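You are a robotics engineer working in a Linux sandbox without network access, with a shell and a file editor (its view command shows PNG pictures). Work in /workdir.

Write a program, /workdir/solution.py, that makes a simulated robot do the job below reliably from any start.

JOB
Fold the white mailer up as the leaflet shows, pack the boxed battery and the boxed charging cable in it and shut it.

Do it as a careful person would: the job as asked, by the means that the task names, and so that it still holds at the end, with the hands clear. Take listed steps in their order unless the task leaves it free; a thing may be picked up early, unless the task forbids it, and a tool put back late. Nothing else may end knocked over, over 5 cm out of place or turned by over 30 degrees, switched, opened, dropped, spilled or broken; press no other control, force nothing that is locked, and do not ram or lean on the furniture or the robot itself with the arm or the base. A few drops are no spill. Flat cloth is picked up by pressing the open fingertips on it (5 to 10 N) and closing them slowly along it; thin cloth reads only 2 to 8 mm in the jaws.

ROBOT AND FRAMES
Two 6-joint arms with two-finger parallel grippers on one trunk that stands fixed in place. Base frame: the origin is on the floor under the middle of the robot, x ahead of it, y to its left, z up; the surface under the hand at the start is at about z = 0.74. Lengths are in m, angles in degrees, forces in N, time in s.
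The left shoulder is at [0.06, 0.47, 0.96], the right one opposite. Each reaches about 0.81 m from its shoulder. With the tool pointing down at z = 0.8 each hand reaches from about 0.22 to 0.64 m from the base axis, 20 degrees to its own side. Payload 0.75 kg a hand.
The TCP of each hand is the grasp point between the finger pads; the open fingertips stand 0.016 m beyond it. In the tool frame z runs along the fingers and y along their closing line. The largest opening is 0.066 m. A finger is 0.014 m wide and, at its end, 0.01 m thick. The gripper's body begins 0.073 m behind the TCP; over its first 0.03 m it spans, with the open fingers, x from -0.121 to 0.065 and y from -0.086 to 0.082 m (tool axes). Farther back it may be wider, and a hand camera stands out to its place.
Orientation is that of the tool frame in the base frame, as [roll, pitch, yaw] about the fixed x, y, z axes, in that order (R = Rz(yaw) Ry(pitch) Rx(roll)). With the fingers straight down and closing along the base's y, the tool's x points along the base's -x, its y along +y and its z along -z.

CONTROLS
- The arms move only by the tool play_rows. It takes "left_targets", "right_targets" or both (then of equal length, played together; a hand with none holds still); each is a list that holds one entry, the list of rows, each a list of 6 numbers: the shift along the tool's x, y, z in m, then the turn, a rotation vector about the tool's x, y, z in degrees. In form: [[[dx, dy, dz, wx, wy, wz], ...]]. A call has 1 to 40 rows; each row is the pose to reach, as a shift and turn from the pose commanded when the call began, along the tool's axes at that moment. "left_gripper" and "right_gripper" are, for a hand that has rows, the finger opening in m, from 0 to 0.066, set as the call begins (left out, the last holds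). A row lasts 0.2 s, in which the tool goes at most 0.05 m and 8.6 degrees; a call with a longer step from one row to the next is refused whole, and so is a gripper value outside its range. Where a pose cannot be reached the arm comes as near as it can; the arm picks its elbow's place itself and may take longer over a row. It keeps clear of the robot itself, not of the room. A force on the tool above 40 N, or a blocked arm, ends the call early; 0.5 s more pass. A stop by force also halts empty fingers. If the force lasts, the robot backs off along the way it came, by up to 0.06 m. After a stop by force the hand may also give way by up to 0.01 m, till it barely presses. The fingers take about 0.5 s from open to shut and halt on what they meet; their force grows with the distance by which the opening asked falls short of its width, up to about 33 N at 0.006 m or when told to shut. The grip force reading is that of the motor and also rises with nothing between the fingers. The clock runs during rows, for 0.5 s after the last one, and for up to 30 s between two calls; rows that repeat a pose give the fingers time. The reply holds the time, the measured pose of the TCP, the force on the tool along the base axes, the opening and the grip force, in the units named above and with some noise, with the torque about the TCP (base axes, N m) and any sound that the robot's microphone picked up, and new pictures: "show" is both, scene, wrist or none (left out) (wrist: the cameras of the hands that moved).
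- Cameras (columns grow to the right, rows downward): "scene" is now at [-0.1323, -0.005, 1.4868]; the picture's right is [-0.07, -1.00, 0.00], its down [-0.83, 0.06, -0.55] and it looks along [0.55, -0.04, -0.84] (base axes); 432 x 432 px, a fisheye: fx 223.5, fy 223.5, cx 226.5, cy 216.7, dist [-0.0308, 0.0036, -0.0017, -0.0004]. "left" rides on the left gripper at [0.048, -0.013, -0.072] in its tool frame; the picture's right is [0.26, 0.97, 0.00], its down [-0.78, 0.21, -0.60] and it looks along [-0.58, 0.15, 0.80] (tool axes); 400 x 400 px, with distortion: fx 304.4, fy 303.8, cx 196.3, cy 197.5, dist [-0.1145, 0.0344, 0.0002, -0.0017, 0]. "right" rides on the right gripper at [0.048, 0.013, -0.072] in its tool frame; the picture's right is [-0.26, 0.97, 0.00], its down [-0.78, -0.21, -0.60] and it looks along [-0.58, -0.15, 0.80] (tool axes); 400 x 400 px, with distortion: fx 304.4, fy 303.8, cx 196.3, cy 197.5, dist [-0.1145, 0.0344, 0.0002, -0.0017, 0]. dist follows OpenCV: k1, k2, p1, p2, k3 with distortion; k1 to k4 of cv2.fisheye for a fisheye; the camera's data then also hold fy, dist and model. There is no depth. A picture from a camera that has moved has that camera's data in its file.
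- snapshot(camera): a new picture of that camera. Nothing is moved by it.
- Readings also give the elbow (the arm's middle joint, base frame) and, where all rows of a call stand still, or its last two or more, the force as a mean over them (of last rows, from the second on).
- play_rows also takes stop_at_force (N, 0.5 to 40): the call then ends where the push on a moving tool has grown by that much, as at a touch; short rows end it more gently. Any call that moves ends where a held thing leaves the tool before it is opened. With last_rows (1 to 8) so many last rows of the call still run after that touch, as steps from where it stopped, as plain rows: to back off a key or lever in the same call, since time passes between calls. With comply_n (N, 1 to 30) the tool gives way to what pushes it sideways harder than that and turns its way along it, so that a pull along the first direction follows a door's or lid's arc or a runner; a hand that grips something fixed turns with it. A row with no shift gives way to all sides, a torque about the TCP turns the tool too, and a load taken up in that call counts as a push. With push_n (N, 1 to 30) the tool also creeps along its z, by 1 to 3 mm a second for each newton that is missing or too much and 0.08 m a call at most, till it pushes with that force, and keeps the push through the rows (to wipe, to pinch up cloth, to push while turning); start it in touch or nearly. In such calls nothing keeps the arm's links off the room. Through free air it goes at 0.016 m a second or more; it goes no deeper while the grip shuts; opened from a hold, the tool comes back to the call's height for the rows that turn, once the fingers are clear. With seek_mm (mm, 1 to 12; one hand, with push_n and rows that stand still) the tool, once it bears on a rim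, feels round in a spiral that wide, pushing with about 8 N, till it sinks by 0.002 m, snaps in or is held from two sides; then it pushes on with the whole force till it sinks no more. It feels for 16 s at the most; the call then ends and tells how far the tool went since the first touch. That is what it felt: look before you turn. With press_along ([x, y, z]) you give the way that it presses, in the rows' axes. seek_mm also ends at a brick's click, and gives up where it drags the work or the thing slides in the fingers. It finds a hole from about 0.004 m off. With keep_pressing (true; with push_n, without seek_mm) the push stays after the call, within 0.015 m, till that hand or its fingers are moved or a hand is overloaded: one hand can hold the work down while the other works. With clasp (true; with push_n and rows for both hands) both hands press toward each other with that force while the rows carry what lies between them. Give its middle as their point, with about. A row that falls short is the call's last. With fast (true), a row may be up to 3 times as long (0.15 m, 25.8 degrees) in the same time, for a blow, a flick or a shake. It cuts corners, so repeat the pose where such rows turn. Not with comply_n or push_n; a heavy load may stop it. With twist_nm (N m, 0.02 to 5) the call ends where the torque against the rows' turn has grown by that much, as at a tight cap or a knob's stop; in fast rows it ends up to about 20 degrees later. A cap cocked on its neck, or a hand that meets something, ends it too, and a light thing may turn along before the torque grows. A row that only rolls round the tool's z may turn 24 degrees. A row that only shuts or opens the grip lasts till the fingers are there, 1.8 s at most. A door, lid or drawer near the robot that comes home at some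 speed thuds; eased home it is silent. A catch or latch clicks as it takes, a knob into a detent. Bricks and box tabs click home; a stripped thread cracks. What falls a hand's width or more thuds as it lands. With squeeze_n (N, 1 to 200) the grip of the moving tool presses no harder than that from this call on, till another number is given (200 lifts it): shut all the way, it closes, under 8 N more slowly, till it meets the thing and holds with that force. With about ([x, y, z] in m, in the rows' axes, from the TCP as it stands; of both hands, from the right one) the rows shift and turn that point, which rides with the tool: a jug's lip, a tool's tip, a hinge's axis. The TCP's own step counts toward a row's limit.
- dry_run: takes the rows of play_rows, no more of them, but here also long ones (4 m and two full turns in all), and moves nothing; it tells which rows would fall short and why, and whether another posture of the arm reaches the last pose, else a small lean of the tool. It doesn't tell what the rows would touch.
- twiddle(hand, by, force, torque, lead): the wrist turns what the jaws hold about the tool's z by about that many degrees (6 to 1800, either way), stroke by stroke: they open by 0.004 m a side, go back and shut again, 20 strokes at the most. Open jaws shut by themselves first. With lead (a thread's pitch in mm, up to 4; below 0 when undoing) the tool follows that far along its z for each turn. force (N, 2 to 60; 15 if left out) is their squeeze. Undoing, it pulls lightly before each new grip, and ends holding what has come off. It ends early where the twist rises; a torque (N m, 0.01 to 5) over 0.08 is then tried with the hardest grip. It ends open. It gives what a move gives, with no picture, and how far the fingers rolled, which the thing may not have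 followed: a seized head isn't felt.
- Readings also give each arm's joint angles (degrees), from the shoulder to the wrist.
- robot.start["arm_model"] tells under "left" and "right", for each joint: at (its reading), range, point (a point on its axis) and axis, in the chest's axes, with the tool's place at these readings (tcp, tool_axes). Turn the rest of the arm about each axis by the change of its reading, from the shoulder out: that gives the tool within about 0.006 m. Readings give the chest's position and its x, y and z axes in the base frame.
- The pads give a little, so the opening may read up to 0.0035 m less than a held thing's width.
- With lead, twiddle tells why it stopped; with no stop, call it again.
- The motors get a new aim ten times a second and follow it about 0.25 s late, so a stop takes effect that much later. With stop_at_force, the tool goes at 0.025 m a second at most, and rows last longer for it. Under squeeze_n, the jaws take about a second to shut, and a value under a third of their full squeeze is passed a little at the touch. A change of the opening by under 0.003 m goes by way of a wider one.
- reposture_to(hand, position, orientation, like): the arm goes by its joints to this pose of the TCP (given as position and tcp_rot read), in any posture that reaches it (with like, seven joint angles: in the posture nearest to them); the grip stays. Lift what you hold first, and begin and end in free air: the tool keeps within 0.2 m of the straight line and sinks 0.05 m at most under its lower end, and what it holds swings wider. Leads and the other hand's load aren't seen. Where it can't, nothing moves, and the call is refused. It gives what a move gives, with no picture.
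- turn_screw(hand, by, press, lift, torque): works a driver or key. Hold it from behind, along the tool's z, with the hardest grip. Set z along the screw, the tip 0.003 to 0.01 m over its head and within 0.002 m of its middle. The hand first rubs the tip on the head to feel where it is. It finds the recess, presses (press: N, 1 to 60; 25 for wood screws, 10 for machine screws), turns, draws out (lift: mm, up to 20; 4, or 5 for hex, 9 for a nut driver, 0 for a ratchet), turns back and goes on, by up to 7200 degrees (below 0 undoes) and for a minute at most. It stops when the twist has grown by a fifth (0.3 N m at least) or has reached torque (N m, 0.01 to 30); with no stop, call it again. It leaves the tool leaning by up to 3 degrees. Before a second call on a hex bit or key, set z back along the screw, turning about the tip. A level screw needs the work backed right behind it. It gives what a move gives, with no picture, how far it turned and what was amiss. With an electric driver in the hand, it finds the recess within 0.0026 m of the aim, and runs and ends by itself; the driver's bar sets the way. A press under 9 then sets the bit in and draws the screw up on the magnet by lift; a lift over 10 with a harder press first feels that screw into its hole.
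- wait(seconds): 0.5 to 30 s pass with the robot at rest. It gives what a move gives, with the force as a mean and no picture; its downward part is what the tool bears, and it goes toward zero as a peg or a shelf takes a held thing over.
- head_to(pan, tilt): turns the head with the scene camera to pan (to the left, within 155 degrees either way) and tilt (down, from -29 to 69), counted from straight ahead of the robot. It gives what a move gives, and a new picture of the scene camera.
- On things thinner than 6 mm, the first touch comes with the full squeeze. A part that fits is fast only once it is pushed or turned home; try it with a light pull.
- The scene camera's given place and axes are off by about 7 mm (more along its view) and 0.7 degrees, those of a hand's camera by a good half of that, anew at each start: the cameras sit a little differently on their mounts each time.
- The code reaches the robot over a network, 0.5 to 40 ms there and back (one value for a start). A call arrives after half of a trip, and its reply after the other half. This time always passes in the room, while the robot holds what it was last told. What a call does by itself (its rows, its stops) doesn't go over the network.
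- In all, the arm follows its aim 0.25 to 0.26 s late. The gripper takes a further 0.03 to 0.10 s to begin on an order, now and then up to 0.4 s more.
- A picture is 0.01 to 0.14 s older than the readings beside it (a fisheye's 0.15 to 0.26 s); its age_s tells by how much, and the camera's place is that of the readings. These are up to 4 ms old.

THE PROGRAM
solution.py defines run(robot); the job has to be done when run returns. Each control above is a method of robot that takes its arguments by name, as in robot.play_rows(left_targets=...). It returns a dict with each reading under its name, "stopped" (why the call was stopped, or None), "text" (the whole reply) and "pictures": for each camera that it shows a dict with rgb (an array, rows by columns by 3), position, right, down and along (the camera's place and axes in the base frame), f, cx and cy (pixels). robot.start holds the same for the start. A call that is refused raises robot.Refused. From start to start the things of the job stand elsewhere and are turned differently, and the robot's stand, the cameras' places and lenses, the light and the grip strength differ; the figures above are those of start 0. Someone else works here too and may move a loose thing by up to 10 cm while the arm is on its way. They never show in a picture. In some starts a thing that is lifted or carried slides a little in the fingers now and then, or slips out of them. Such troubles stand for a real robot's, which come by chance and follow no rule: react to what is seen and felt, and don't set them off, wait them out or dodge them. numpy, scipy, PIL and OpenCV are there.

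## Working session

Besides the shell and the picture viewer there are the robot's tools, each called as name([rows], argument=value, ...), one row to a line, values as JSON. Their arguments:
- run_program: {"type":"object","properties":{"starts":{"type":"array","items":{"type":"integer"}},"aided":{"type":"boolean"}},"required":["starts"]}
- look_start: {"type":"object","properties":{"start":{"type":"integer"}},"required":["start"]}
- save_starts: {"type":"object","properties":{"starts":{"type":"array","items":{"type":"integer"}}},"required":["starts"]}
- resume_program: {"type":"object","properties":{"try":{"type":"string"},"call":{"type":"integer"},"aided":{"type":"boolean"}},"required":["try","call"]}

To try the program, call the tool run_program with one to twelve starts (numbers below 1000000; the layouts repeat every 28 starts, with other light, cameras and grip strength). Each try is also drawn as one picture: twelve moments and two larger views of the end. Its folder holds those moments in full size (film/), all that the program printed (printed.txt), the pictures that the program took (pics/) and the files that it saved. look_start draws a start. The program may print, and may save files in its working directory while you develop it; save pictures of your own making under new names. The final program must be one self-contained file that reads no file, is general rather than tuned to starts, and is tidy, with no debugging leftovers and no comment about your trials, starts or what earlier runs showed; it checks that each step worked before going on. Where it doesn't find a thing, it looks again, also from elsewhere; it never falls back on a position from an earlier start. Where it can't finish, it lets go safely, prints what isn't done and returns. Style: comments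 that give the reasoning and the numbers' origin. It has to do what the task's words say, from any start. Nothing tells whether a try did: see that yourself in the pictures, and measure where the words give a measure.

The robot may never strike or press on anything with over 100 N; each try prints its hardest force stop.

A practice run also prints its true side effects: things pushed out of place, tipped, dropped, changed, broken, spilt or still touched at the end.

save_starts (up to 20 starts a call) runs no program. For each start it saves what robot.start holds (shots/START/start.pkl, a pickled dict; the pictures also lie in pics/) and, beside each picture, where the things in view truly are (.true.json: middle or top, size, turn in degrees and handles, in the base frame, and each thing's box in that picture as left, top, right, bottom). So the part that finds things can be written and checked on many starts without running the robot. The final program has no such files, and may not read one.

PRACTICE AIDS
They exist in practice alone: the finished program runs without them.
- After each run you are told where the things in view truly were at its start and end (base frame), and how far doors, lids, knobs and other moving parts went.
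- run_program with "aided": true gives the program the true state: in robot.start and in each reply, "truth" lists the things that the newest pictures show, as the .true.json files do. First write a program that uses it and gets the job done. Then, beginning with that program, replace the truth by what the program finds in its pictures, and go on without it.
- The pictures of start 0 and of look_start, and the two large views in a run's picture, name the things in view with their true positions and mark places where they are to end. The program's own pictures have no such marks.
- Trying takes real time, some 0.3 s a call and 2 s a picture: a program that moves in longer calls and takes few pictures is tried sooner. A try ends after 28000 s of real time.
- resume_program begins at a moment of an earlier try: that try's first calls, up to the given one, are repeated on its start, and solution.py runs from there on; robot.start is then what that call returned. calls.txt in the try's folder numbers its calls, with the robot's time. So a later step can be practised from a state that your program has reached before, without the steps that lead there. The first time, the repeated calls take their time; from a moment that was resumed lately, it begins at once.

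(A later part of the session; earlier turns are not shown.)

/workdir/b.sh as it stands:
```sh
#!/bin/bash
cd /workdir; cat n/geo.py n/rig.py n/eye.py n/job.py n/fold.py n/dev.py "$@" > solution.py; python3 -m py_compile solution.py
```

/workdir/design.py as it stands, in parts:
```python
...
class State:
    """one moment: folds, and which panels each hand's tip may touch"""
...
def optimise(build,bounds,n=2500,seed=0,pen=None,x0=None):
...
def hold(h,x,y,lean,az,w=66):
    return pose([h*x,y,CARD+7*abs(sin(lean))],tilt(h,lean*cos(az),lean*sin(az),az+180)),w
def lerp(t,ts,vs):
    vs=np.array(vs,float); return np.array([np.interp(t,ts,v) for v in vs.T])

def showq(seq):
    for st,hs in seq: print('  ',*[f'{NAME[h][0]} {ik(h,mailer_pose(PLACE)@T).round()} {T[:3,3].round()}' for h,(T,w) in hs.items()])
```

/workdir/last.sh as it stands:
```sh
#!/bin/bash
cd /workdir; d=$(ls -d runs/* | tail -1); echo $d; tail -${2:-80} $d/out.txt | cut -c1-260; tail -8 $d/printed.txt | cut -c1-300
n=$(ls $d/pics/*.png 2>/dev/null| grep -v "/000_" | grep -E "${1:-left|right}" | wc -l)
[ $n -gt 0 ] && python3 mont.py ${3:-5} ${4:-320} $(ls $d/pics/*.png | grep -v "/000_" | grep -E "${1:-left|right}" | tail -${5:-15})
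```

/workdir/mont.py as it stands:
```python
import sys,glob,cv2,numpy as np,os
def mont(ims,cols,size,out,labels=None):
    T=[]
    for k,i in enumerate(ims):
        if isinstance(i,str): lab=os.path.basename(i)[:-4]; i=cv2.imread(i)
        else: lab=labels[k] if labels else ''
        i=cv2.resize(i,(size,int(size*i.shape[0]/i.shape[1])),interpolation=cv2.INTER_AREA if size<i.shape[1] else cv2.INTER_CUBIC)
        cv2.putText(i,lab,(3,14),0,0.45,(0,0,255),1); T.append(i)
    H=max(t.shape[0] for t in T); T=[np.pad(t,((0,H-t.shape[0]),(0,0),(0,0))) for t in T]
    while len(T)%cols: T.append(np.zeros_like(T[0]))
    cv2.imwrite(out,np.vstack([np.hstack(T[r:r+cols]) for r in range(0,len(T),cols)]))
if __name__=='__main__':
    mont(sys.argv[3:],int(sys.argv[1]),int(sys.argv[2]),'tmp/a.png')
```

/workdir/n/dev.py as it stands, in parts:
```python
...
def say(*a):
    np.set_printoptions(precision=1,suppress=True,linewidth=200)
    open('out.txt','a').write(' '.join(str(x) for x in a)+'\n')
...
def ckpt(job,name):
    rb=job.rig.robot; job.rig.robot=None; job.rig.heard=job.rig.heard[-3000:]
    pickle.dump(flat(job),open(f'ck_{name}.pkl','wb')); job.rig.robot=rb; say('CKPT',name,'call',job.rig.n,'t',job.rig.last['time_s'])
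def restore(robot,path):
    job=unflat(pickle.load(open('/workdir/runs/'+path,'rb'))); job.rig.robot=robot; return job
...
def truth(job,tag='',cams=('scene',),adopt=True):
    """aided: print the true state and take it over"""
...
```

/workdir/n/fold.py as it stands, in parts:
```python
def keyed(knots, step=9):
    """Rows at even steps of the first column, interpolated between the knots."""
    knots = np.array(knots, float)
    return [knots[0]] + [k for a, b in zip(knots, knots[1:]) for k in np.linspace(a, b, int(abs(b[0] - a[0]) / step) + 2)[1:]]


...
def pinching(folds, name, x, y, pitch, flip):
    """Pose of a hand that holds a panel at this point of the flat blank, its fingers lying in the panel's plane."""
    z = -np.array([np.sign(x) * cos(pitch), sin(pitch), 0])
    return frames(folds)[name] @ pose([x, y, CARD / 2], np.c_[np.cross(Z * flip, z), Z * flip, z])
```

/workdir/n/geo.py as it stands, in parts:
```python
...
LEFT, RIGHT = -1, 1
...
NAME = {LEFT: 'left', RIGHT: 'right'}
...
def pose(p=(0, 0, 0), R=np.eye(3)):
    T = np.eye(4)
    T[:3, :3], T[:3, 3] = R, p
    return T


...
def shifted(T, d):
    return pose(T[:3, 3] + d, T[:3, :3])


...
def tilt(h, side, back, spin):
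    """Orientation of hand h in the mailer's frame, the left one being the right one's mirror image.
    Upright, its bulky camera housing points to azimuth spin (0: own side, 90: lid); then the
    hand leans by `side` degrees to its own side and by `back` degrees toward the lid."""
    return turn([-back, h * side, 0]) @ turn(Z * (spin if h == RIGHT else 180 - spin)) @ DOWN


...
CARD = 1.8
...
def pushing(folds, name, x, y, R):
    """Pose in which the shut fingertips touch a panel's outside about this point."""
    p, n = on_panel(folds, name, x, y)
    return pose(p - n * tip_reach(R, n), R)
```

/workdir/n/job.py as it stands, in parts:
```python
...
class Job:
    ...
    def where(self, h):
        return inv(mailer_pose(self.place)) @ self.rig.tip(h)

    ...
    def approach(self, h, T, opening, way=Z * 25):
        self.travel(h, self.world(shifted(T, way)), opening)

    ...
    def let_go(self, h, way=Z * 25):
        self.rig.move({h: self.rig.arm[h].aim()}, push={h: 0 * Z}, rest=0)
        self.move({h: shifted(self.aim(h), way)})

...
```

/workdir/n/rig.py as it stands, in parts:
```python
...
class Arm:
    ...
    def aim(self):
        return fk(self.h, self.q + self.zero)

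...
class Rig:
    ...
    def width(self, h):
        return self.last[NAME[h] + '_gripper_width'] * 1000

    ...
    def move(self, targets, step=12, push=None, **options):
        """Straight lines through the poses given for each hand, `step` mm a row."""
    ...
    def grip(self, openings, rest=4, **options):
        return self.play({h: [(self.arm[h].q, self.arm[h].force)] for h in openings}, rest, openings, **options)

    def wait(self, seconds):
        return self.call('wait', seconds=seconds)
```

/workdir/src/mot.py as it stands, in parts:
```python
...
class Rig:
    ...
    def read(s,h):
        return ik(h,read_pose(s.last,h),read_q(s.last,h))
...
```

resume_program(try="runs/024_start5", call=43, aided=true)

```text
start 5: the program ran to its end; ended at 173 s after 28 calls; force stops 0; side effects: spares box is still touched; spares box back is still touched; picture: runs/030_start5/film.png
truly, at the start (base frame, m): white mailer middle [0.304, -0.008, 0.741], turned -81.0 degrees; boxed battery middle [0.323, -0.343, 0.748], turned 127.0 degrees; white mailer inside top [0.308, -0.008, 0.742], turned -81.0 degrees; boxed charging cable middle [0.296, 0.302, 0.749], turned 161.0 degrees; white mailer right outer wall middle [0.321, -0.127, 0.741], turned to -0.0 degrees (shut 90.0, open 0.0); white mailer right wall top middle [0.326, -0.158, 0.741], turned to 0.0 degrees (shut 90.0, open 0.0); white mailer right inner wall middle [0.331, -0.188, 0.741], turned to 0.0 degrees (shut 90.0, open 0.0); white mailer right back ear middle [0.4, -0.107, 0.741], turned to 0.0 degrees (shut 90.0, open 0.0); white mailer right front ear middle [0.24, -0.131, 0.741], turned to -0.0 degrees (shut 90.0, open 0.0); white mailer back wall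 middle [0.385, 0.004, 0.741], turned to -0.0 degrees (shut 90.0, open 0.0); white mailer front wall middle [0.222, -0.02, 0.741], turned to 0.0 degrees (shut 90.0, open 0.0); white mailer right lid wing middle [0.483, -0.087, 0.741], turned to 0.0 degrees (shut 90.0, open 0.0); white mailer left back ear middle [0.367, 0.114, 0.741], turned to 0.0 degrees (shut 90.0, open 0.0); white mailer left outer wall middle [0.286, 0.111, 0.741], turned to -0.0 degrees (shut 90.0, open 0.0); white mailer left wall top middle [0.281, 0.141, 0.741], turned to 0.0 degrees (shut 90.0, open 0.0); white mailer left inner wall middle [0.277, 0.172, 0.741], turned to 0.0 degrees (shut 90.0, open 0.0)
truly, at the end (base frame, m): white mailer middle [0.349, 0.002, 0.741], turned -91.0 degrees; boxed battery middle [0.323, -0.343, 0.748], turned 127.0 degrees; white mailer inside top [0.353, 0.002, 0.742], turned -91.0 degrees; boxed charging cable middle [0.296, 0.302, 0.749], turned 161.0 degrees; white mailer left back ear middle [0.432, 0.1, 0.762], turned to 62.5 degrees (shut 90.0, open 0.0); white mailer right back ear middle [0.429, -0.111, 0.741], turned to 0.1 degrees (shut 90.0, open 0.0); white mailer right outer wall middle [0.348, -0.118, 0.741], turned to 0.1 degrees (shut 90.0, open 0.0); white mailer back wall middle [0.432, 0.001, 0.741], turned to 0.0 degrees (shut 90.0, open 0.0); white mailer left outer wall middle [0.351, 0.122, 0.741], turned to 0.0 degrees (shut 90.0, open 0.0); white mailer left wall top middle [0.352, 0.153, 0.741], turned to 0.7 degrees (shut 90.0, open 0.0); white mailer left inner wall middle [0.352, 0.184, 0.741], turned to -0.0 degrees (shut 90.0, open 0.0); white mailer left lid wing middle [0.516, 0.104, 0.741], turned to 0.1 degrees (shut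 90.0, open 0.0); white mailer right front ear middle [0.289, -0.109, 0.768], turned to -7.5 degrees (shut 90.0, open 0.0); white mailer front wall middle [0.294, 0.003, 0.77], turned to 86.1 degrees (shut 90.0, open 0.0); white mailer right inner wall middle [0.347, -0.18, 0.742], turned to -0.0 degrees (shut 90.0, open 0.0); white mailer lid middle [0.513, -0.001, 0.741], turned to 0.1 degrees (shut 90.0, open 0.0)
truly, parts that move: white mailer right outer wall turns from 90 (shut) to 0 (open) degrees: -0 at the start, -0 to 0.4 on the way, 0.1 at the end; white mailer right wall top turns from 90 (shut) to 0 (open) degrees: 0 at the start, 0 to 0.9 on the way, 0.8 at the end; white mailer right inner wall turns from 90 (shut) to 0 (open) degrees: 0 at the start, 0 to 0 on the way, -0 at the end; white mailer right back ear turns from 90 (shut) to 0 (open) degrees: 0 at the start, 0 to 0.1 on the way, 0.1 at the end; white mailer right front ear turns from 90 (shut) to 0 (open) degrees: -0 at the start, -20.7 to -0 on the way, -7.5 at the end; white mailer back wall turns from 90 (shut) to 0 (open) degrees: -0 at the start, -0 to -0 on the way, 0 at the end; white mailer front wall turns from 90 (shut) to 0 (open) degrees: 0 at the start, 0 to 146.8 on the way, 86.1 at the end; white mailer right lid wing turns from 90 (shut) to 0 (open) degrees: 0 at the start, 0 to 0.2 on the way, 0.2 at the end
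```

```bash
cd /workdir; ./last.sh
```

```text
runs/030_start5
  T 47 held place [346.7  -0.7 -90.6] err [-1.1  0.5 -0.2] tilt 0 
catch front 1.5 [ 0.4  2.3 -0.5]
  T 52 75 e[ 3.2 -3.2  4.1] place [347.1  -0.5 -90.8] err [-0.5 -0.2  0.2] tilt 0 front=71
  T 54 110 e[ 1.6 -3.1  2. ] place [347.1  -0.5 -90.8] err [-0.  0.  0.] tilt 0 front=103
  T 56 152 e[ 1.8 -2.5  4. ] place [347.1  -0.5 -90.8] err [-0. -0.  0.] tilt 0 front=145 Lfe=-12 Rfe=-12
  T 58 wait place [347.1  -0.5 -90.8] err [ 0.  0. -0.] tilt 0 front=147 Lfe=-21 Rfe=-21
  T 61 rest e[-1.7 -0.7  0.6] place [347.2  -0.5 -90.7] err [-0.1 -0.  -0.1] tilt 0 front=86 Lfe=-8 Rfe=-8
CKPT front call 61 t 149.0
catch ('back ear', -1) 2.5 [ 2.4  0.9 -1.4]
  T 66 45 e[-5.2  1.2  2.5] place [347.4  -0.6 -90.8] err [-0.2  0.1  0.2] tilt 0 front=86 Lbe=39 Rfe=-8
  T 68 112 e[0.  1.  1.9] place [347.8  -0.6 -91. ] err [-0.4  0.   0.1] tilt 0 front=86 Lbe=110 Rfe=-8
  T 71 rest e[ 0.  -1.4  0.8] place [347.8  -0.6 -91. ] err [ 0. -0. -0.] tilt 0 front=86 Lbe=62 Rfe=-8
CKPT ear call 71 t 173.2
```

```bash
cd /workdir; cat > n/e3.py <<'EOF'
def go(J,h,poses,tag,cams=None,**k):
    J.move({h:poses},**k); e=J.where(h)[:3,3]-J.aim(h)[:3,3]
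    truth(J,f'{tag} e{e}',cams or (NAME[h],))
def main(robot):
    J=restore(robot,'030_start5/ck_ear.pkl'); g=J.rig; h=LEFT; n=('back ear',h)
    J.let_go(h,Z*40-X*20); J.let_go(RIGHT)
    J.hold(RIGHT,122,-10,0,90,30); truth(J,'held',('scene',))
    def P(*knots):
        return [pinching({'back':a,n:e},n,-88.4-28,53.6+45,p,-1) for a,e,p in keyed(knots,7)]
    T=P((0,62,23))[0]
    J.approach(h,T,26,-T[:3,2]*30); J.move({h:T},step=6,show='wrist')
    g.grip({h:0},squeeze_n=15,show='wrist'); truth(J,'pinch',('left',)); say(g.width(h))
    go(J,h,P((0,62,23),(35,45,32)),'35',('scene',),step=5,show='wrist')
    go(J,h,P((35,45,32),(70,24,41)),'70',('scene',),step=5,show='wrist')
    go(J,h,P((70,24,41),(105,-29,38)),'105',('scene',),step=5,show='wrist')
    go(J,h,P((105,-29,38),(147,-59,35)),'147',('scene',),step=5,show='wrist')
    g.wait(6); truth(J,'wait',('scene','left'))
    go(J,h,P((147,-59,35),(105,-29,38),(85,10,41)),'85',('scene',),step=5,show='wrist')
    g.grip({h:26}); T=J.aim(h); J.move({h:shifted(T,-T[:3,2]*35)}); truth(J,'free',('scene','left'))
    ckpt(J,'back')
EOF
./b.sh n/e3.py
```

```text
(no output)
```

resume_program(try="runs/030_start5", call=71, aided=true)

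```text
start 5: the program ran to its end; ended at 218 s after 29 calls; force stops 0; side effects: spares box right side is still touched; spares box right roll is still touched; picture: runs/031_start5/film.png
truly, at the start (base frame, m): white mailer middle [0.304, -0.008, 0.741], turned -81.0 degrees; boxed battery middle [0.323, -0.343, 0.748], turned 127.0 degrees; white mailer inside top [0.308, -0.008, 0.742], turned -81.0 degrees; boxed charging cable middle [0.296, 0.302, 0.749], turned 161.0 degrees; white mailer right outer wall middle [0.321, -0.127, 0.741], turned to -0.0 degrees (shut 90.0, open 0.0); white mailer right wall top middle [0.326, -0.158, 0.741], turned to 0.0 degrees (shut 90.0, open 0.0); white mailer right inner wall middle [0.331, -0.188, 0.741], turned to 0.0 degrees (shut 90.0, open 0.0); white mailer right back ear middle [0.4, -0.107, 0.741], turned to 0.0 degrees (shut 90.0, open 0.0); white mailer right front ear middle [0.24, -0.131, 0.741], turned to -0.0 degrees (shut 90.0, open 0.0); white mailer back wall middle [0.385, 0.004, 0.741], turned to -0.0 degrees (shut 90.0, open 0.0); white mailer front wall middle [0.222, -0.02, 0.741], turned to 0.0 degrees (shut 90.0, open 0.0); white mailer right lid wing middle [0.483, -0.087, 0.741], turned to 0.0 degrees (shut 90.0, open 0.0); white mailer left back ear middle [0.367, 0.114, 0.741], turned to 0.0 degrees (shut 90.0, open 0.0); white mailer left outer wall middle [0.286, 0.111, 0.741], turned to -0.0 degrees (shut 90.0, open 0.0); white mailer left wall top middle [0.281, 0.141, 0.741], turned to 0.0 degrees (shut 90.0, open 0.0); white mailer left inner wall middle [0.277, 0.172, 0.741], turned to 0.0 degrees (shut 90.0, open 0.0)
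truly, at the end (base frame, m): white mailer middle [0.343, 0.004, 0.741], turned -88.0 degrees; boxed battery middle [0.323, -0.343, 0.748], turned 127.0 degrees; white mailer inside top [0.347, 0.005, 0.742], turned -88.0 degrees; boxed charging cable middle [0.296, 0.302, 0.749], turned 161.0 degrees; white mailer right outer wall middle [0.346, -0.115, 0.741], turned to -0.0 degrees (shut 90.0, open 0.0); white mailer right wall top middle [0.347, -0.147, 0.741], turned to 1.6 degrees (shut 90.0, open 0.0); white mailer right front ear middle [0.288, -0.109, 0.768], turned to -8.5 degrees (shut 90.0, open 0.0); white mailer right inner wall middle [0.348, -0.178, 0.742], turned to -0.0 degrees (shut 90.0, open 0.0); white mailer left back ear middle [0.4, 0.118, 0.768], turned to 3.5 degrees (shut 90.0, open 0.0); white mailer left lid wing middle [0.448, 0.111, 0.835], turned to 15.6 degrees (shut 90.0, open 0.0); white mailer left inner wall middle [0.338, 0.187, 0.742], turned to -0.0 degrees (shut 90.0, open 0.0); white mailer left outer wall middle [0.34, 0.124, 0.741], turned to -0.0 degrees (shut 90.0, open 0.0); white mailer left front ear middle [0.281, 0.114, 0.768], turned to -8.5 degrees (shut 90.0, open 0.0); white mailer front wall middle [0.288, 0.003, 0.77], turned to 86.3 degrees (shut 90.0, open 0.0); white mailer right lid wing middle [0.46, -0.096, 0.827], turned to -11.2 degrees (shut 90.0, open 0.0); white mailer back wall middle [0.405, 0.006, 0.769], turned to 74.1 degrees (shut 90.0, open 0.0)
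truly, parts that move: white mailer right outer wall turns from 90 (shut) to 0 (open) degrees: -0 at the start, -0.1 to 3.7 on the way, -0 at the end; white mailer right wall top turns from 90 (shut) to 0 (open) degrees: 0 at the start, 0 to 1.7 on the way, 1.6 at the end; white mailer right inner wall turns from 90 (shut) to 0 (open) degrees: 0 at the start, 0 to 0 on the way, -0 at the end; white mailer right back ear turns from 90 (shut) to 0 (open) degrees: 0 at the start, -3.7 to 2.2 on the way, -1.4 at the end; white mailer right front ear turns from 90 (shut) to 0 (open) degrees: -0 at the start, -22.3 to -0 on the way, -8.5 at the end; white mailer back wall turns from 90 (shut) to 0 (open) degrees: -0 at the start, -0 to 103.7 on the way, 74.1 at the end; white mailer front wall turns from 90 (shut) to 0 (open) degrees: 0 at the start, 0 to 147.4 on the way, 86.3 at the end; white mailer right lid wing turns from 90 (shut) to 0 (open) degrees: 0 at the start, -25 to 0 on the way, -11.2 at the end
```

```bash
cd /workdir; ./last.sh "left|scene"
```

```text
runs/031_start5
  T 79 held place [347.8  -0.6 -91. ] err [ 0. -0. -0.] tilt 0 front=86 Lfe=-8 Lbe=62 Rfe=-8 Rt=1
  T 83 pinch place [347.7  -0.5 -90.9] err [ 0.  -0.1 -0.1] tilt 0 Lbe=62 Rfe=-8 Rt=1
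1.3
  T 85 35 e[1.9 3.9 4.6] place [346.8  -0.2 -90.2] err [ 1.  -0.3 -0.6] tilt 4 front=86 back=27 Lbe=42 Rfe=-8 Rbe=2 Ro=4 Rt=1
  T 87 70 e[1.8 1.4 3.1] place [345.5   0.2 -90. ] err [ 1.3 -0.3 -0.3] tilt 2 back=66 Lfe=-8 Lbe=24 Rfe=-8 Ro=2 Rt=1
  T 89 105 e[-0.1  2.   0.5] place [345.    0.4 -89.8] err [ 0.5 -0.2 -0.1] tilt 2 back=104 Lfe=-8 Lbe=-26 Rfe=-8 Rbe=-1 Ro=2 Rt=2
  T 91 147 e[-1.4  6.7  4.4] place [343.    1.4 -89. ] err [ 1.9 -1.  -0.8] tilt 2 Lfe=-8 Lbe=-55 Lw=31 Rfe=-8 Rbe=-4 Rw=-25 Ro=2 Rt=2
  T 94 wait place [342.4   1.4 -88.9] err [ 0.7 -0.  -0.2] tilt 2 Lfe=-8 Lbe=-55 Lw=32 Rfe=-8 Rbe=-4 Rw=-25 Ro=2 Rt=2
  T 96 85 e[0.6 0.2 2. ] place [341.7   1.8 -88.2] err [ 0.6 -0.3 -0.6] tilt 2 back=84 Lfe=-8 Lbe=10 Lw=16 Rfe=-8 Rbe=-1 Ro=2 Rt=2
  T 100 free place [341.8   1.8 -88.3] err [-0.  -0.1  0. ] tilt 0 front=86 Lfe=-8 Lbe=4 Lw=16 Rfe=-8 Rbe=-1 Rw=-11 Rt=2
CKPT back call 100 t 218.4
```

View /workdir/tmp/a.png

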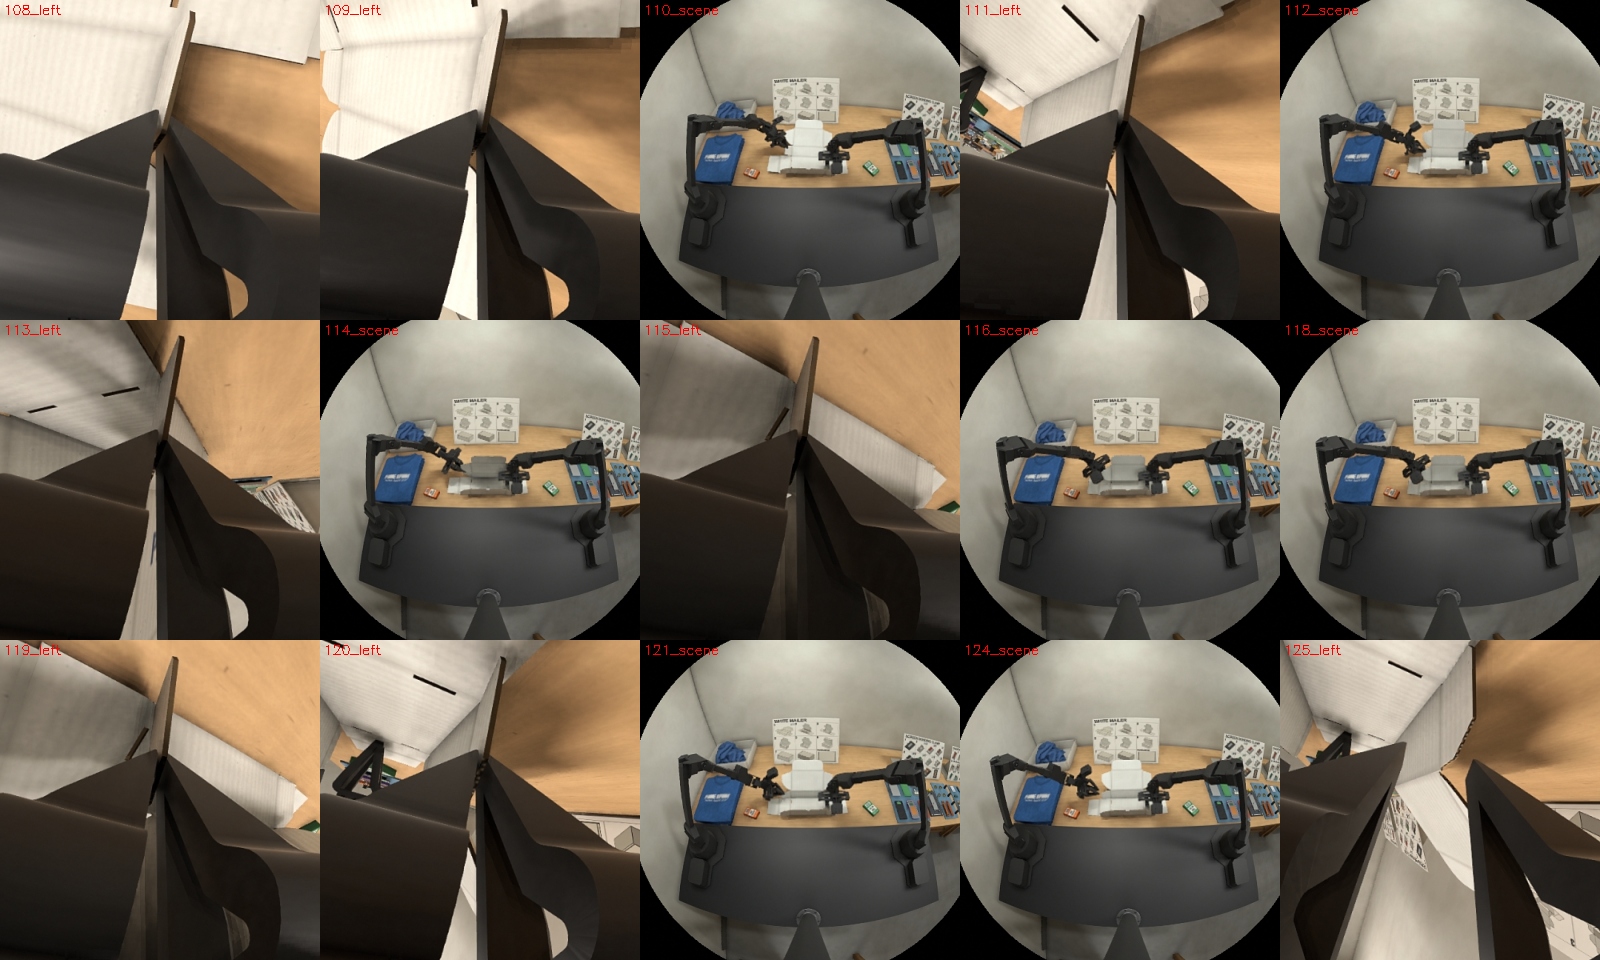

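View /workdir/runs/031_start5/film.png

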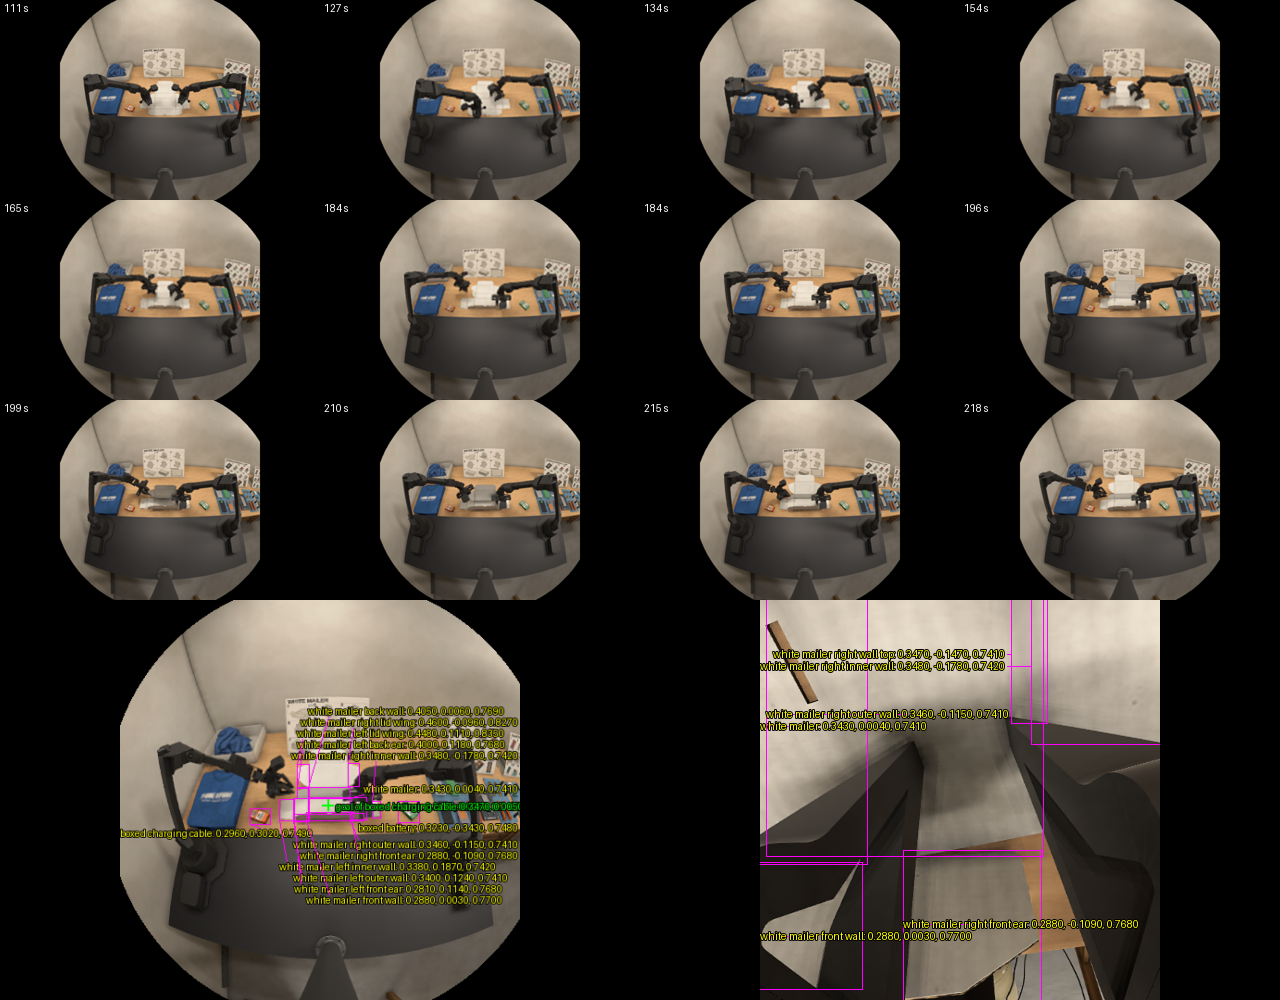

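```bash
cd /workdir; export OMP_NUM_THREADS=1 OPENBLAS_NUM_THREADS=1; cat > tmp/d7.py <<'EOF'
exec(open('design.py').read())
n=('back ear',LEFT); ang=(0,35,70,105,125,140,155)
def build(x):
    seq=[]
    for i,a in enumerate(ang):
        e=np.interp(a,(0,70,105,155),[62,*x[4:7]]); f={'front':85,'back':a,n:e}; p=np.interp(a,(0,70,155),[23,x[7],x[8]])
        seq.append((State(f),{RIGHT:hold(RIGHT,*x[:4],56)}))
    return seq
x=optimise(build,[(130,143),(-15,15),(0,55),(-60,60),(24,24),(-29,-29),(-59,-59),(41,41),(35,35)],n=300)
showq(build(x)[:1])
def build(x):
    seq=[]
    for i,a in enumerate(ang):
        e=np.interp(a,(0,70,105,155),[62,*x[0:3]]); f={'front':85,'back':a,n:e}; p=np.interp(a,(0,70,155),[23,x[3],x[4]])
        seq.append((State(f,{LEFT:[n]}),{LEFT:(pinching(f,n,-88.4-x[5],53.6+x[6],p,-1),24 if i==0 else 2)}))
    return seq
x=optimise(build,[(0,60),(-40,0),(-65,0),(20,50),(10,50),(20,30),(40,47)],n=700,pen=lambda x:-0.004*x[2]); showq(build(x))
EOF
python3 tmp/d7.py
```

```text
best -0.0 [143, 0, 40, -12, 24, -29, -59, 41, 35]
   rbody:('wing', 1)@3=0.5 rtable@0=0.8 rtip:('back ear', 1)@6=1.0 rq@0=1.5 rfing:('wing', 1)@6=1.6 rfing:('back ear', 1)@5=1.8 rfing:('front ear', 1)@0=1.9
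   r [  37.   30.  127.  109.   27. -145.] [143.   0.   6.]
best 0.48 [31, -33, -65, 43, 30, 28, 47]
   lq@0=1.3 lbody:tuck@2=1.5 lfing*@6=1.6 ltable@0=1.7 lfing:('wing', -1)@2=2.0
   l [30. 55. 63. 36. 74. 10.] [-102.  101.   26.]
   l [ 32.  38.  94.  50.  45. -29.] [-108.   80.   44.]
   l [ 35.  29. 112.  75.  27. -83.] [-112.   56.   50.]
   l [  28.   40.   95.   58.   56. -140.] [-112.   56.   50.]
   l [  33.   34.  100.   52.   46. -151.] [-108.   43.   51.]
   l [  39.   30.  104.   42.   36. -153.] [-104.   32.   49.]
   l [  46.   28.  108.   23.   26. -141.] [-100.   22.   44.]
```

```bash
cd /workdir; cat > n/e3.py <<'EOF'
def go(J,h,poses,tag,cams=None,**k):
    J.move({h:poses},**k); e=J.where(h)[:3,3]-J.aim(h)[:3,3]
    truth(J,f'{tag} e{e}',cams or (NAME[h],))
def main(robot):
    J=restore(robot,'030_start5/ck_ear.pkl'); g=J.rig; h=LEFT; n=('back ear',h)
    J.let_go(h,Z*40-X*20); J.let_go(RIGHT)
    J.hold(RIGHT,142,-4,40,-12,50,18); truth(J,'held',('scene',))
    def P(*knots):
        return [pinching({'back':a,n:e},n,-88.4-28,53.6+46,p,-1) for a,e,p in keyed(knots,7)]
    T=P((0,62,23))[0]
    J.approach(h,T,26,-T[:3,2]*30); J.move({h:T},step=6)
    g.grip({h:0},squeeze_n=15); truth(J,'pinch',('left',)); say(g.width(h))
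    go(J,h,P((0,62,23),(70,31,43)),'70',('scene',),step=5)
    go(J,h,P((70,31,43),(105,-33,38)),'105',('scene',),step=5)
    go(J,h,P((105,-33,38),(157,-65,30)),'157',('scene','right','left'),step=5)
    g.wait(6); truth(J,'wait',('scene','left'))
    go(J,h,P((157,-65,30),(105,-33,38),(85,15,41)),'85',('scene',),step=5)
    g.grip({h:26}); T=J.aim(h); J.move({h:shifted(T,-T[:3,2]*35)}); truth(J,'free',('scene','left'))
    ckpt(J,'back')
EOF
./b.sh n/e3.py
```

```text
(no output)
```

resume_program(try="runs/030_start5", call=71, aided=true)

```text
start 5: the program ran to its end; ended at 220 s after 29 calls; force stops 0; side effects: spares box right side is still touched; spares box right inner is still touched; picture: runs/032_start5/film.png
truly, at the start (base frame, m): white mailer middle [0.304, -0.008, 0.741], turned -81.0 degrees; boxed battery middle [0.323, -0.343, 0.748], turned 127.0 degrees; white mailer inside top [0.308, -0.008, 0.742], turned -81.0 degrees; boxed charging cable middle [0.296, 0.302, 0.749], turned 161.0 degrees; white mailer right outer wall middle [0.321, -0.127, 0.741], turned to -0.0 degrees (shut 90.0, open 0.0); white mailer right wall top middle [0.326, -0.158, 0.741], turned to 0.0 degrees (shut 90.0, open 0.0); white mailer right inner wall middle [0.331, -0.188, 0.741], turned to 0.0 degrees (shut 90.0, open 0.0); white mailer right back ear middle [0.4, -0.107, 0.741], turned to 0.0 degrees (shut 90.0, open 0.0); white mailer right front ear middle [0.24, -0.131, 0.741], turned to -0.0 degrees (shut 90.0, open 0.0); white mailer back wall middle [0.385, 0.004, 0.741], turned to -0.0 degrees (shut 90.0, open 0.0); white mailer front wall middle [0.222, -0.02, 0.741], turned to 0.0 degrees (shut 90.0, open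 0.0); white mailer right lid wing middle [0.483, -0.087, 0.741], turned to 0.0 degrees (shut 90.0, open 0.0); white mailer left back ear middle [0.367, 0.114, 0.741], turned to 0.0 degrees (shut 90.0, open 0.0); white mailer left outer wall middle [0.286, 0.111, 0.741], turned to -0.0 degrees (shut 90.0, open 0.0); white mailer left wall top middle [0.281, 0.141, 0.741], turned to 0.0 degrees (shut 90.0, open 0.0); white mailer left inner wall middle [0.277, 0.172, 0.741], turned to 0.0 degrees (shut 90.0, open 0.0)
truly, at the end (base frame, m): white mailer middle [0.338, 0.006, 0.741], turned -87.0 degrees; boxed battery middle [0.323, -0.343, 0.748], turned 127.0 degrees; white mailer inside top [0.342, 0.006, 0.742], turned -87.0 degrees; boxed charging cable middle [0.296, 0.302, 0.749], turned 161.0 degrees; white mailer right wall top middle [0.347, -0.145, 0.741], turned to 0.9 degrees (shut 90.0, open 0.0); white mailer right inner wall middle [0.349, -0.176, 0.741], turned to -0.6 degrees (shut 90.0, open 0.0); white mailer right outer wall middle [0.345, -0.114, 0.741], turned to -0.2 degrees (shut 90.0, open 0.0); white mailer left lid wing middle [0.398, 0.113, 0.852], turned to 0.1 degrees (shut 90.0, open 0.0); white mailer right front ear middle [0.286, -0.109, 0.768], turned to -8.4 degrees (shut 90.0, open 0.0); white mailer left back ear middle [0.39, 0.121, 0.768], turned to -3.6 degrees (shut 90.0, open 0.0); white mailer right back ear middle [0.405, -0.102, 0.768], turned to -10.0 degrees (shut 90.0, open 0.0); white mailer left wall top middle [0.329, 0.157, 0.741], turned to 0.6 degrees (shut 90.0, open 0.0); white mailer left inner wall middle [0.328, 0.187, 0.742], turned to -0.1 degrees (shut 90.0, open 0.0); white mailer left outer wall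 middle [0.331, 0.125, 0.741], turned to 0.1 degrees (shut 90.0, open 0.0); white mailer left front ear middle [0.273, 0.114, 0.768], turned to -8.5 degrees (shut 90.0, open 0.0); white mailer right lid wing middle [0.41, -0.095, 0.852], turned to 0.2 degrees (shut 90.0, open 0.0)
truly, parts that move: white mailer right outer wall turns from 90 (shut) to 0 (open) degrees: -0 at the start, -0.2 to 2.9 on the way, -0.2 at the end; white mailer right wall top turns from 90 (shut) to 0 (open) degrees: 0 at the start, 0 to 1.4 on the way, 0.9 at the end; white mailer right inner wall turns from 90 (shut) to 0 (open) degrees: 0 at the start, -1.2 to 0 on the way, -0.6 at the end; white mailer right back ear turns from 90 (shut) to 0 (open) degrees: 0 at the start, -23 to 0.1 on the way, -10 at the end; white mailer right front ear turns from 90 (shut) to 0 (open) degrees: -0 at the start, -8.5 to -0 on the way, -8.4 at the end; white mailer back wall turns from 90 (shut) to 0 (open) degrees: -0 at the start, -0.1 to 150.1 on the way, 83.5 at the end; white mailer front wall turns from 90 (shut) to 0 (open) degrees: 0 at the start, 0 to 86.4 on the way, 86.3 at the end; white mailer right lid wing turns from 90 (shut) to 0 (open) degrees: 0 at the start, 0 to 0.2 on the way, 0.2 at the end
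```

```bash
cd /workdir; ./last.sh "left|right" 80 4 400 4
```

```text
runs/032_start5
  T 79 held place [347.2  -0.6 -90.8] err [ 0.6  0.  -0.1] tilt 0 front=86 Lfe=-8 Lbe=62 Rfe=-8
  T 83 pinch place [347.1  -0.6 -90.7] err [ 0.  -0.  -0.1] tilt 0 Lfe=-8 Lbe=62 Rfe=-8
1.3
  T 85 70 e[2.8 0.5 3.8] place [345.2  -0.3 -90.2] err [ 2.  -0.3 -0.5] tilt 3 back=66 Lfe=-8 Lbe=30 Rfe=-8 Ro=3 Ri=-1
  T 87 105 e[ 0.5  0.2 -0.1] place [343.5   0.7 -89.2] err [ 1.7 -1.  -1. ] tilt 2 back=104 Lfe=-8 Lbe=-31 Rfe=-8 Rbe=-2 Ri=-1
  T 91 157 e[-0.7  3.8  2.4] place [339.    2.4 -87.9] err [ 4.5 -1.7 -1.3] tilt 1 back=150 Lfe=-8 Lbe=-64 Rfe=-8 Rbe=-17 Rt=1 Ri=-1
  T 94 wait place [338.7   2.4 -87.9] err [0.3 0.  0. ] tilt 1 Lfe=-8 Lbe=-63 Rfe=-8 Rbe=-23 Ro=1 Rt=1 Ri=-1
  T 96 85 e[ 1.5 -1.7  0.9] place [336.4   3.1 -86.9] err [ 2.3 -0.7 -1. ] tilt 2 Lfe=-8 Lbe=14 Rfe=-8 Rbe=-10 Ro=2
  T 100 free place [336.4   3.1 -86.9] err [ 0. -0.  0.] tilt 0 Lfe=-8 Lbe=-4 Rfe=-8 Rbe=-10
CKPT back call 100 t 220.4
```

```bash
cd /workdir; cat lg.py; python3 lg.py 77 100 | cut -c1-200
```

```text
import pickle,sys,glob
exec(open('/workdir/n/geo.py').read())
np.set_printoptions(precision=1,suppress=True,linewidth=200)
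d=sys.argv[3] if len(sys.argv)>3 else sorted(glob.glob('/workdir/runs/*'))[-1]
L=pickle.load(open(d+'/log.pkl','rb'))
for e in L:
    r=e['r']
    if 'left_position' not in r or not int(sys.argv[1])<=e['n']<=int(sys.argv[2]): continue
    for h in HANDS:
        a=e['arm'][h]; R=Rotation.from_euler('xyz',r[NAME[h]+'_tcp_rot'],degrees=True).as_matrix()
        T=pose(np.array(r[NAME[h]+'_position'])*1000,R)@pose([0,0,16]); q=ik(h,T)
        print(e['n'],e['name'][:5],NAME[h][0],'dq',q-a['q'],'lag',a['lag'],'dp',T[:3,3]-fk(h,a['q'])[:3,3],'F',r[NAME[h]+'_wrist_force'],'w',r[NAME[h]+'_gripper_width'])
77 play_ l dq [ 0.1 -0.3  0.2 -0.3  0.2  0.4] lag [-1.  -1.   1.  -1.   1.   0.9] dp [-1.4  0.6  1. ] F [8.4, -5.8, -6.2] w 0.0
77 play_ r dq [ 0.2  0.3  0.1  0.4  0.2 -0.4] lag [ 1.  1. -1.  1.  1. -1.] dp [-2.5  0.2 -1.9] F [-5.8, -5.3, 7.3] w 0.0496
78 play_ l dq [ 0.1 -0.3  0.2 -0.3  0.2  0.4] lag [-1.  -1.   1.  -1.   1.   0.9] dp [-1.4  0.6  1.2] F [9.0, -6.7, -6.3] w 0.0
78 play_ r dq [ 0.3 -0.1  0.3 -1.1 -0.8  0.8] lag [ 1.   1.  -0.1  1.   0.5 -1. ] dp [-3.2 -2.5 -2.4] F [-6.5, -4.2, 35.5] w 0.05
80 play_ l dq [ 0.1 -0.3  0.3  0.  -0.3  0.1] lag [-1.  1. -1.  1.  1.  1.] dp [-0.  -0.6  1.1] F [-22.4, 11.1, 3.3] w 0.0262
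80 play_ r dq [ 0.3 -0.1  0.3 -1.1 -0.8  0.8] lag [ 1.   1.  -0.1  1.   0.5 -1. ] dp [-3.1 -2.5 -2.5] F [-7.0, -5.8, 37.5] w 0.05
81 play_ l dq [-0.   0.  -0.   0.1  0.   0.3] lag [ 1.  1.  1.  1. -1. -1.] dp [-0.1 -0.1 -0.2] F [-1.3, 0.7, 5.1] w 0.0262
81 play_ r dq [ 0.3 -0.1  0.2 -1.1 -0.8  0.8] lag [ 1.   1.  -0.1  1.   0.5 -1. ] dp [-3.1 -2.4 -2.5] F [-7.7, -5.8, 38.2] w 0.05
82 play_ l dq [ 0.2  0.4  0.2  0.4 -0.3 -0.2] lag [ 1.  1.  1.  1. -1. -1.] dp [-2.6 -1.7 -3.6] F [-14.4, 8.5, 3.3] w 0.0013
82 play_ r dq [ 0.3 -0.   0.2 -1.3 -0.8  0.9] lag [ 1.   1.  -0.1  1.   0.5 -1. ] dp [-3.1 -2.3 -2.5] F [-6.4, -5.8, 37.9] w 0.05
84 play_ l dq [ 0.2 -0.3 -0.1  0.4 -0.   0.5] lag [ 1. -1.  1.  1. -1. -1.] dp [ 0.5 -2.8  3.9] F [14.5, -10.4, -7.7] w 0.0017
84 play_ r dq [ 0.3 -0.   0.2 -1.2 -0.6  0.3] lag [ 1.   1.  -0.1  1.   0.5 -1. ] dp [-3.2 -1.9 -2.4] F [-6.6, -4.7, 35.9] w 0.05
86 play_ l dq [ 0.   0.   0.   0.2 -0.2  0.5] lag [ 1.  1. -1. -1.  1. -1.] dp [ 0.2 -0.5 -0.1] F [-13.1, 4.7, 2.5] w 0.0017
86 play_ r dq [ 0.3 -0.   0.2 -1.2 -0.7  0.4] lag [ 1.   1.  -0.1  1.   0.5 -1. ] dp [-3.2 -1.7 -2.4] F [-5.4, -4.4, 37.0] w 0.05
88 play_ l dq [-0.4 -0.2 -0.2 -0.1  0.1  1. ] lag [ 1. -1.  1. -1. -1.  1.] dp [3.7 0.7 2.4] F [13.8, -10.4, -7.8] w 0.0017
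88 play_ r dq [ 0.4  0.   0.  -1.5 -0.7  0.6] lag [ 1.   1.  -0.1  1.   0.5 -1. ] dp [-3.1 -1.  -2.3] F [-5.5, -2.2, 34.5] w 0.0499
92 wait l dq [-0.3 -0.4  0.1  0.  -0.1  0.8] lag [ 1. -1.  1. -1. -1.  1.] dp [3.  1.  3.1] F [10.6, -8.3, -7.6] w 0.0017
92 wait r dq [ 0.4  0.1  0.  -1.5 -0.7  0.6] lag [ 1.   1.  -0.1  1.   0.5 -1. ] dp [-3.1 -0.9 -2.4] F [-5.0, -3.1, 35.0] w 0.0499
95 play_ l dq [ 0.3 -0.2  0.1  0.3 -0.2  0. ] lag [ 1. -1.  1.  1. -1.  1.] dp [-1.6 -1.6  0.9] F [11.1, -5.7, -9.8] w 0.0015
95 play_ r dq [ 0.3  0.1 -0.  -1.5 -0.5  0.9] lag [ 1.   1.  -0.1  1.   0.5 -1. ] dp [-3.1 -0.7 -2.4] F [-4.7, -1.9, 34.8] w 0.0499
97 play_ l dq [ 0.4 -0.3  0.1  0.3 -0.5  0.3] lag [ 1. -1.  1.  1. -1.  1.] dp [-0.9 -1.   0.8] F [8.7, -7.6, -10.9] w 0.0263
97 play_ r dq [ 0.4  0.1  0.  -1.3 -0.6  0.8] lag [ 1.   1.  -0.1  1.   0.5 -1. ] dp [-3.1 -0.7 -2.4] F [-5.5, -2.6, 36.1] w 0.0499
98 play_ l dq [ 0.2 -0.1  0.1 -0.1 -0.3  0.4] lag [-1. -1.  1. -1.  1.  1.] dp [-0.7  0.1 -0.2] F [9.5, -8.3, -10.2] w 0.0263
98 play_ r dq [ 0.4  0.1  0.  -1.3 -0.6  0.8] lag [ 1.   1.  -0.1  1.   0.5 -1. ] dp [-3.1 -0.7 -2.4] F [-4.5, -2.3, 35.9] w 0.0499
```

```bash
cd /workdir; export OMP_NUM_THREADS=1 OPENBLAS_NUM_THREADS=1; cat > tmp/d8.py <<'EOF'
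exec(open('design.py').read())
import sys
wall=sys.argv[1]; k=-1 if wall=='front' else 1
n=(wall+' ear',LEFT); ang=(-22,30,60,90,120,145)
S=[State({'front':86,'back':84,n:max(a,0)},{LEFT:[n]}) for a in ang]
A=pose([50,-12,CARD],tilt(RIGHT,0,0,-90)),56
for lo in map(int,sys.argv[2:]):
  def build(x):
    seq=[]
    for a,st in zip(ang,S):
        p=lerp(a,(0,90,145),x[:9].reshape(3,3))
        seq.append((st,{LEFT:(pushing({**st.folds,n:a},n,-88.4-x[9],k*(53.6+x[10]),tilt(LEFT,*p)),0),RIGHT:A}))
    return seq
  print(wall,lo); x=optimise(build,[(10,58),(-45,40),(lo,lo+120)]*3+[(32,38),(18,30)],n=700,pen=lambda x:0.003*abs(np.diff(x[:9].reshape(3,3),axis=0)).sum()+0.02*(x[10]-20))
  showq(build(x)[::5])
EOF
(python3 tmp/d8.py back 130 -20 > tmp/o1.txt &  python3 tmp/d8.py front 210 40 > tmp/o2.txt; python3 tmp/d8.py back 230 40 >> tmp/o2.txt; wait); cat tmp/o1.txt tmp/o2.txt
```

```text
back 130
best -0.34 [46, 3, 170, 48, -15, 153, 49, -18, 154, 38, 18]
   lbody:('front ear', -1)@5=0.4 ltable@5=0.6 rbody:lid@0=0.7 lbody:('wing', -1)@0=0.8 lbody:tuck@4=1.0 lfing*@1=1.6 hands@5=1.8 lq@5=1.8 lfing:('front ear', -1)@5=1.9
   l [  27.   41.  102.   74.   43. -113.] [-119.   81.   16.] r [  57.   45.   80.    0.   55. -123.] [ 50. -12.   2.]
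   l [  44.   36.  119.  139.   31. -154.] [-63.  26.  22.] r [  57.   45.   80.    0.   55. -123.] [ 50. -12.   2.]
back -20
best -0.51 [47, -6, 54, 42, -21, 56, 42, -13, 66, 36, 24]
   lbody:('wing', -1)@5=0.3 ltable@0=0.6 rbody:lid@0=0.7 lfing*@1=0.7 lq@5=0.9 lfing:('wing', -1)@0=1.2 hands@5=1.4
   l [ 29.  38. 109.  90.  36. -13.] [-117.   80.   22.] r [  57.   45.   80.    0.   55. -123.] [ 50. -12.   2.]
   l [ 44.  33. 115. 112.  21. -38.] [-65.  27.  28.] r [  57.   45.   80.    0.   55. -123.] [ 50. -12.   2.]
front 210
best -0.31 [37, 2, 251, 39, 3, 271, 44, 8, 282, 34, 27]
   rbody:lid@0=0.7 lfing*@0=0.9 lbody:('wing', -1)@4=1.0 lbody:('back ear', -1)@5=1.1 ltable@5=1.2 lq@0=1.3 hands@5=1.6
   l [ 46.  24. 129.  92.  26. 159.] [-117.  -76.   26.] r [  57.   45.   80.    0.   55. -123.] [ 50. -12.   2.]
   l [ 42.  34. 113.  82.  37. 138.] [-67. -27.  30.] r [  57.   45.   80.    0.   55. -123.] [ 50. -12.   2.]
front 40
best -0.13 [42, 0, 152, 42, -1, 154, 42, -5, 154, 35, 19]
   lplat@0=0.6 rbody:lid@0=0.7 lfing*@0=0.9 lfing:front@5=1.0 ltable@0=1.0 lbody:('wing', -1)@5=1.1 lbody:lid@3=1.2 lq@5=1.2 hands@5=1.7
   l [  45.   27.  133.  112.   30. -123.] [-116.  -79.   18.] r [  57.   45.   80.    0.   55. -123.] [ 50. -12.   2.]
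   l [  47.   32.  119.  106.   24. -117.] [-66. -27.  22.] r [  57.   45.   80.    0.   55. -123.] [ 50. -12.   2.]
back 230
best -0.7 [47, -6, 313, 41, -9, 305, 39, -24, 313, 37, 25]
   lbody:('wing', -1)@3=0.1 ltable@5=0.3 lq@5=0.5 rbody:lid@0=0.7 hands@5=0.7 lfing*@0=0.8 lfing:('wing', -1)@0=1.7 ltip:back@5=2.0
   l [ 29.  38. 109.  90.  36.  88.] [-119.   80.   23.] r [  57.   45.   80.    0.   55. -123.] [ 50. -12.   2.]
   l [ 50.  33. 118. 159.  17.  30.] [-63.  29.  29.] r [  57.   45.   80.    0.   55. -123.] [ 50. -12.   2.]
back 40
best -0.48 [47, -5, 134, 46, -7, 85, 50, -10, 73, 37, 22]
   lbody:('front ear', -1)@5=0.5 ltable@5=0.5 rbody:lid@0=0.7 lbody:('wing', -1)@0=1.0 lfing*@0=1.0 lfing:('wing', -1)@5=1.6 lq@3=1.9 hands@5=1.9
   l [ 29.  38. 108.  88.  37. -92.] [-118.   80.   20.] r [  57.   45.   80.    0.   55. -123.] [ 50. -12.   2.]
   l [ 41.  36. 115. 117.  32. -51.] [-64.  27.  26.] r [  57.   45.   80.    0.   55. -123.] [ 50. -12.   2.]
```

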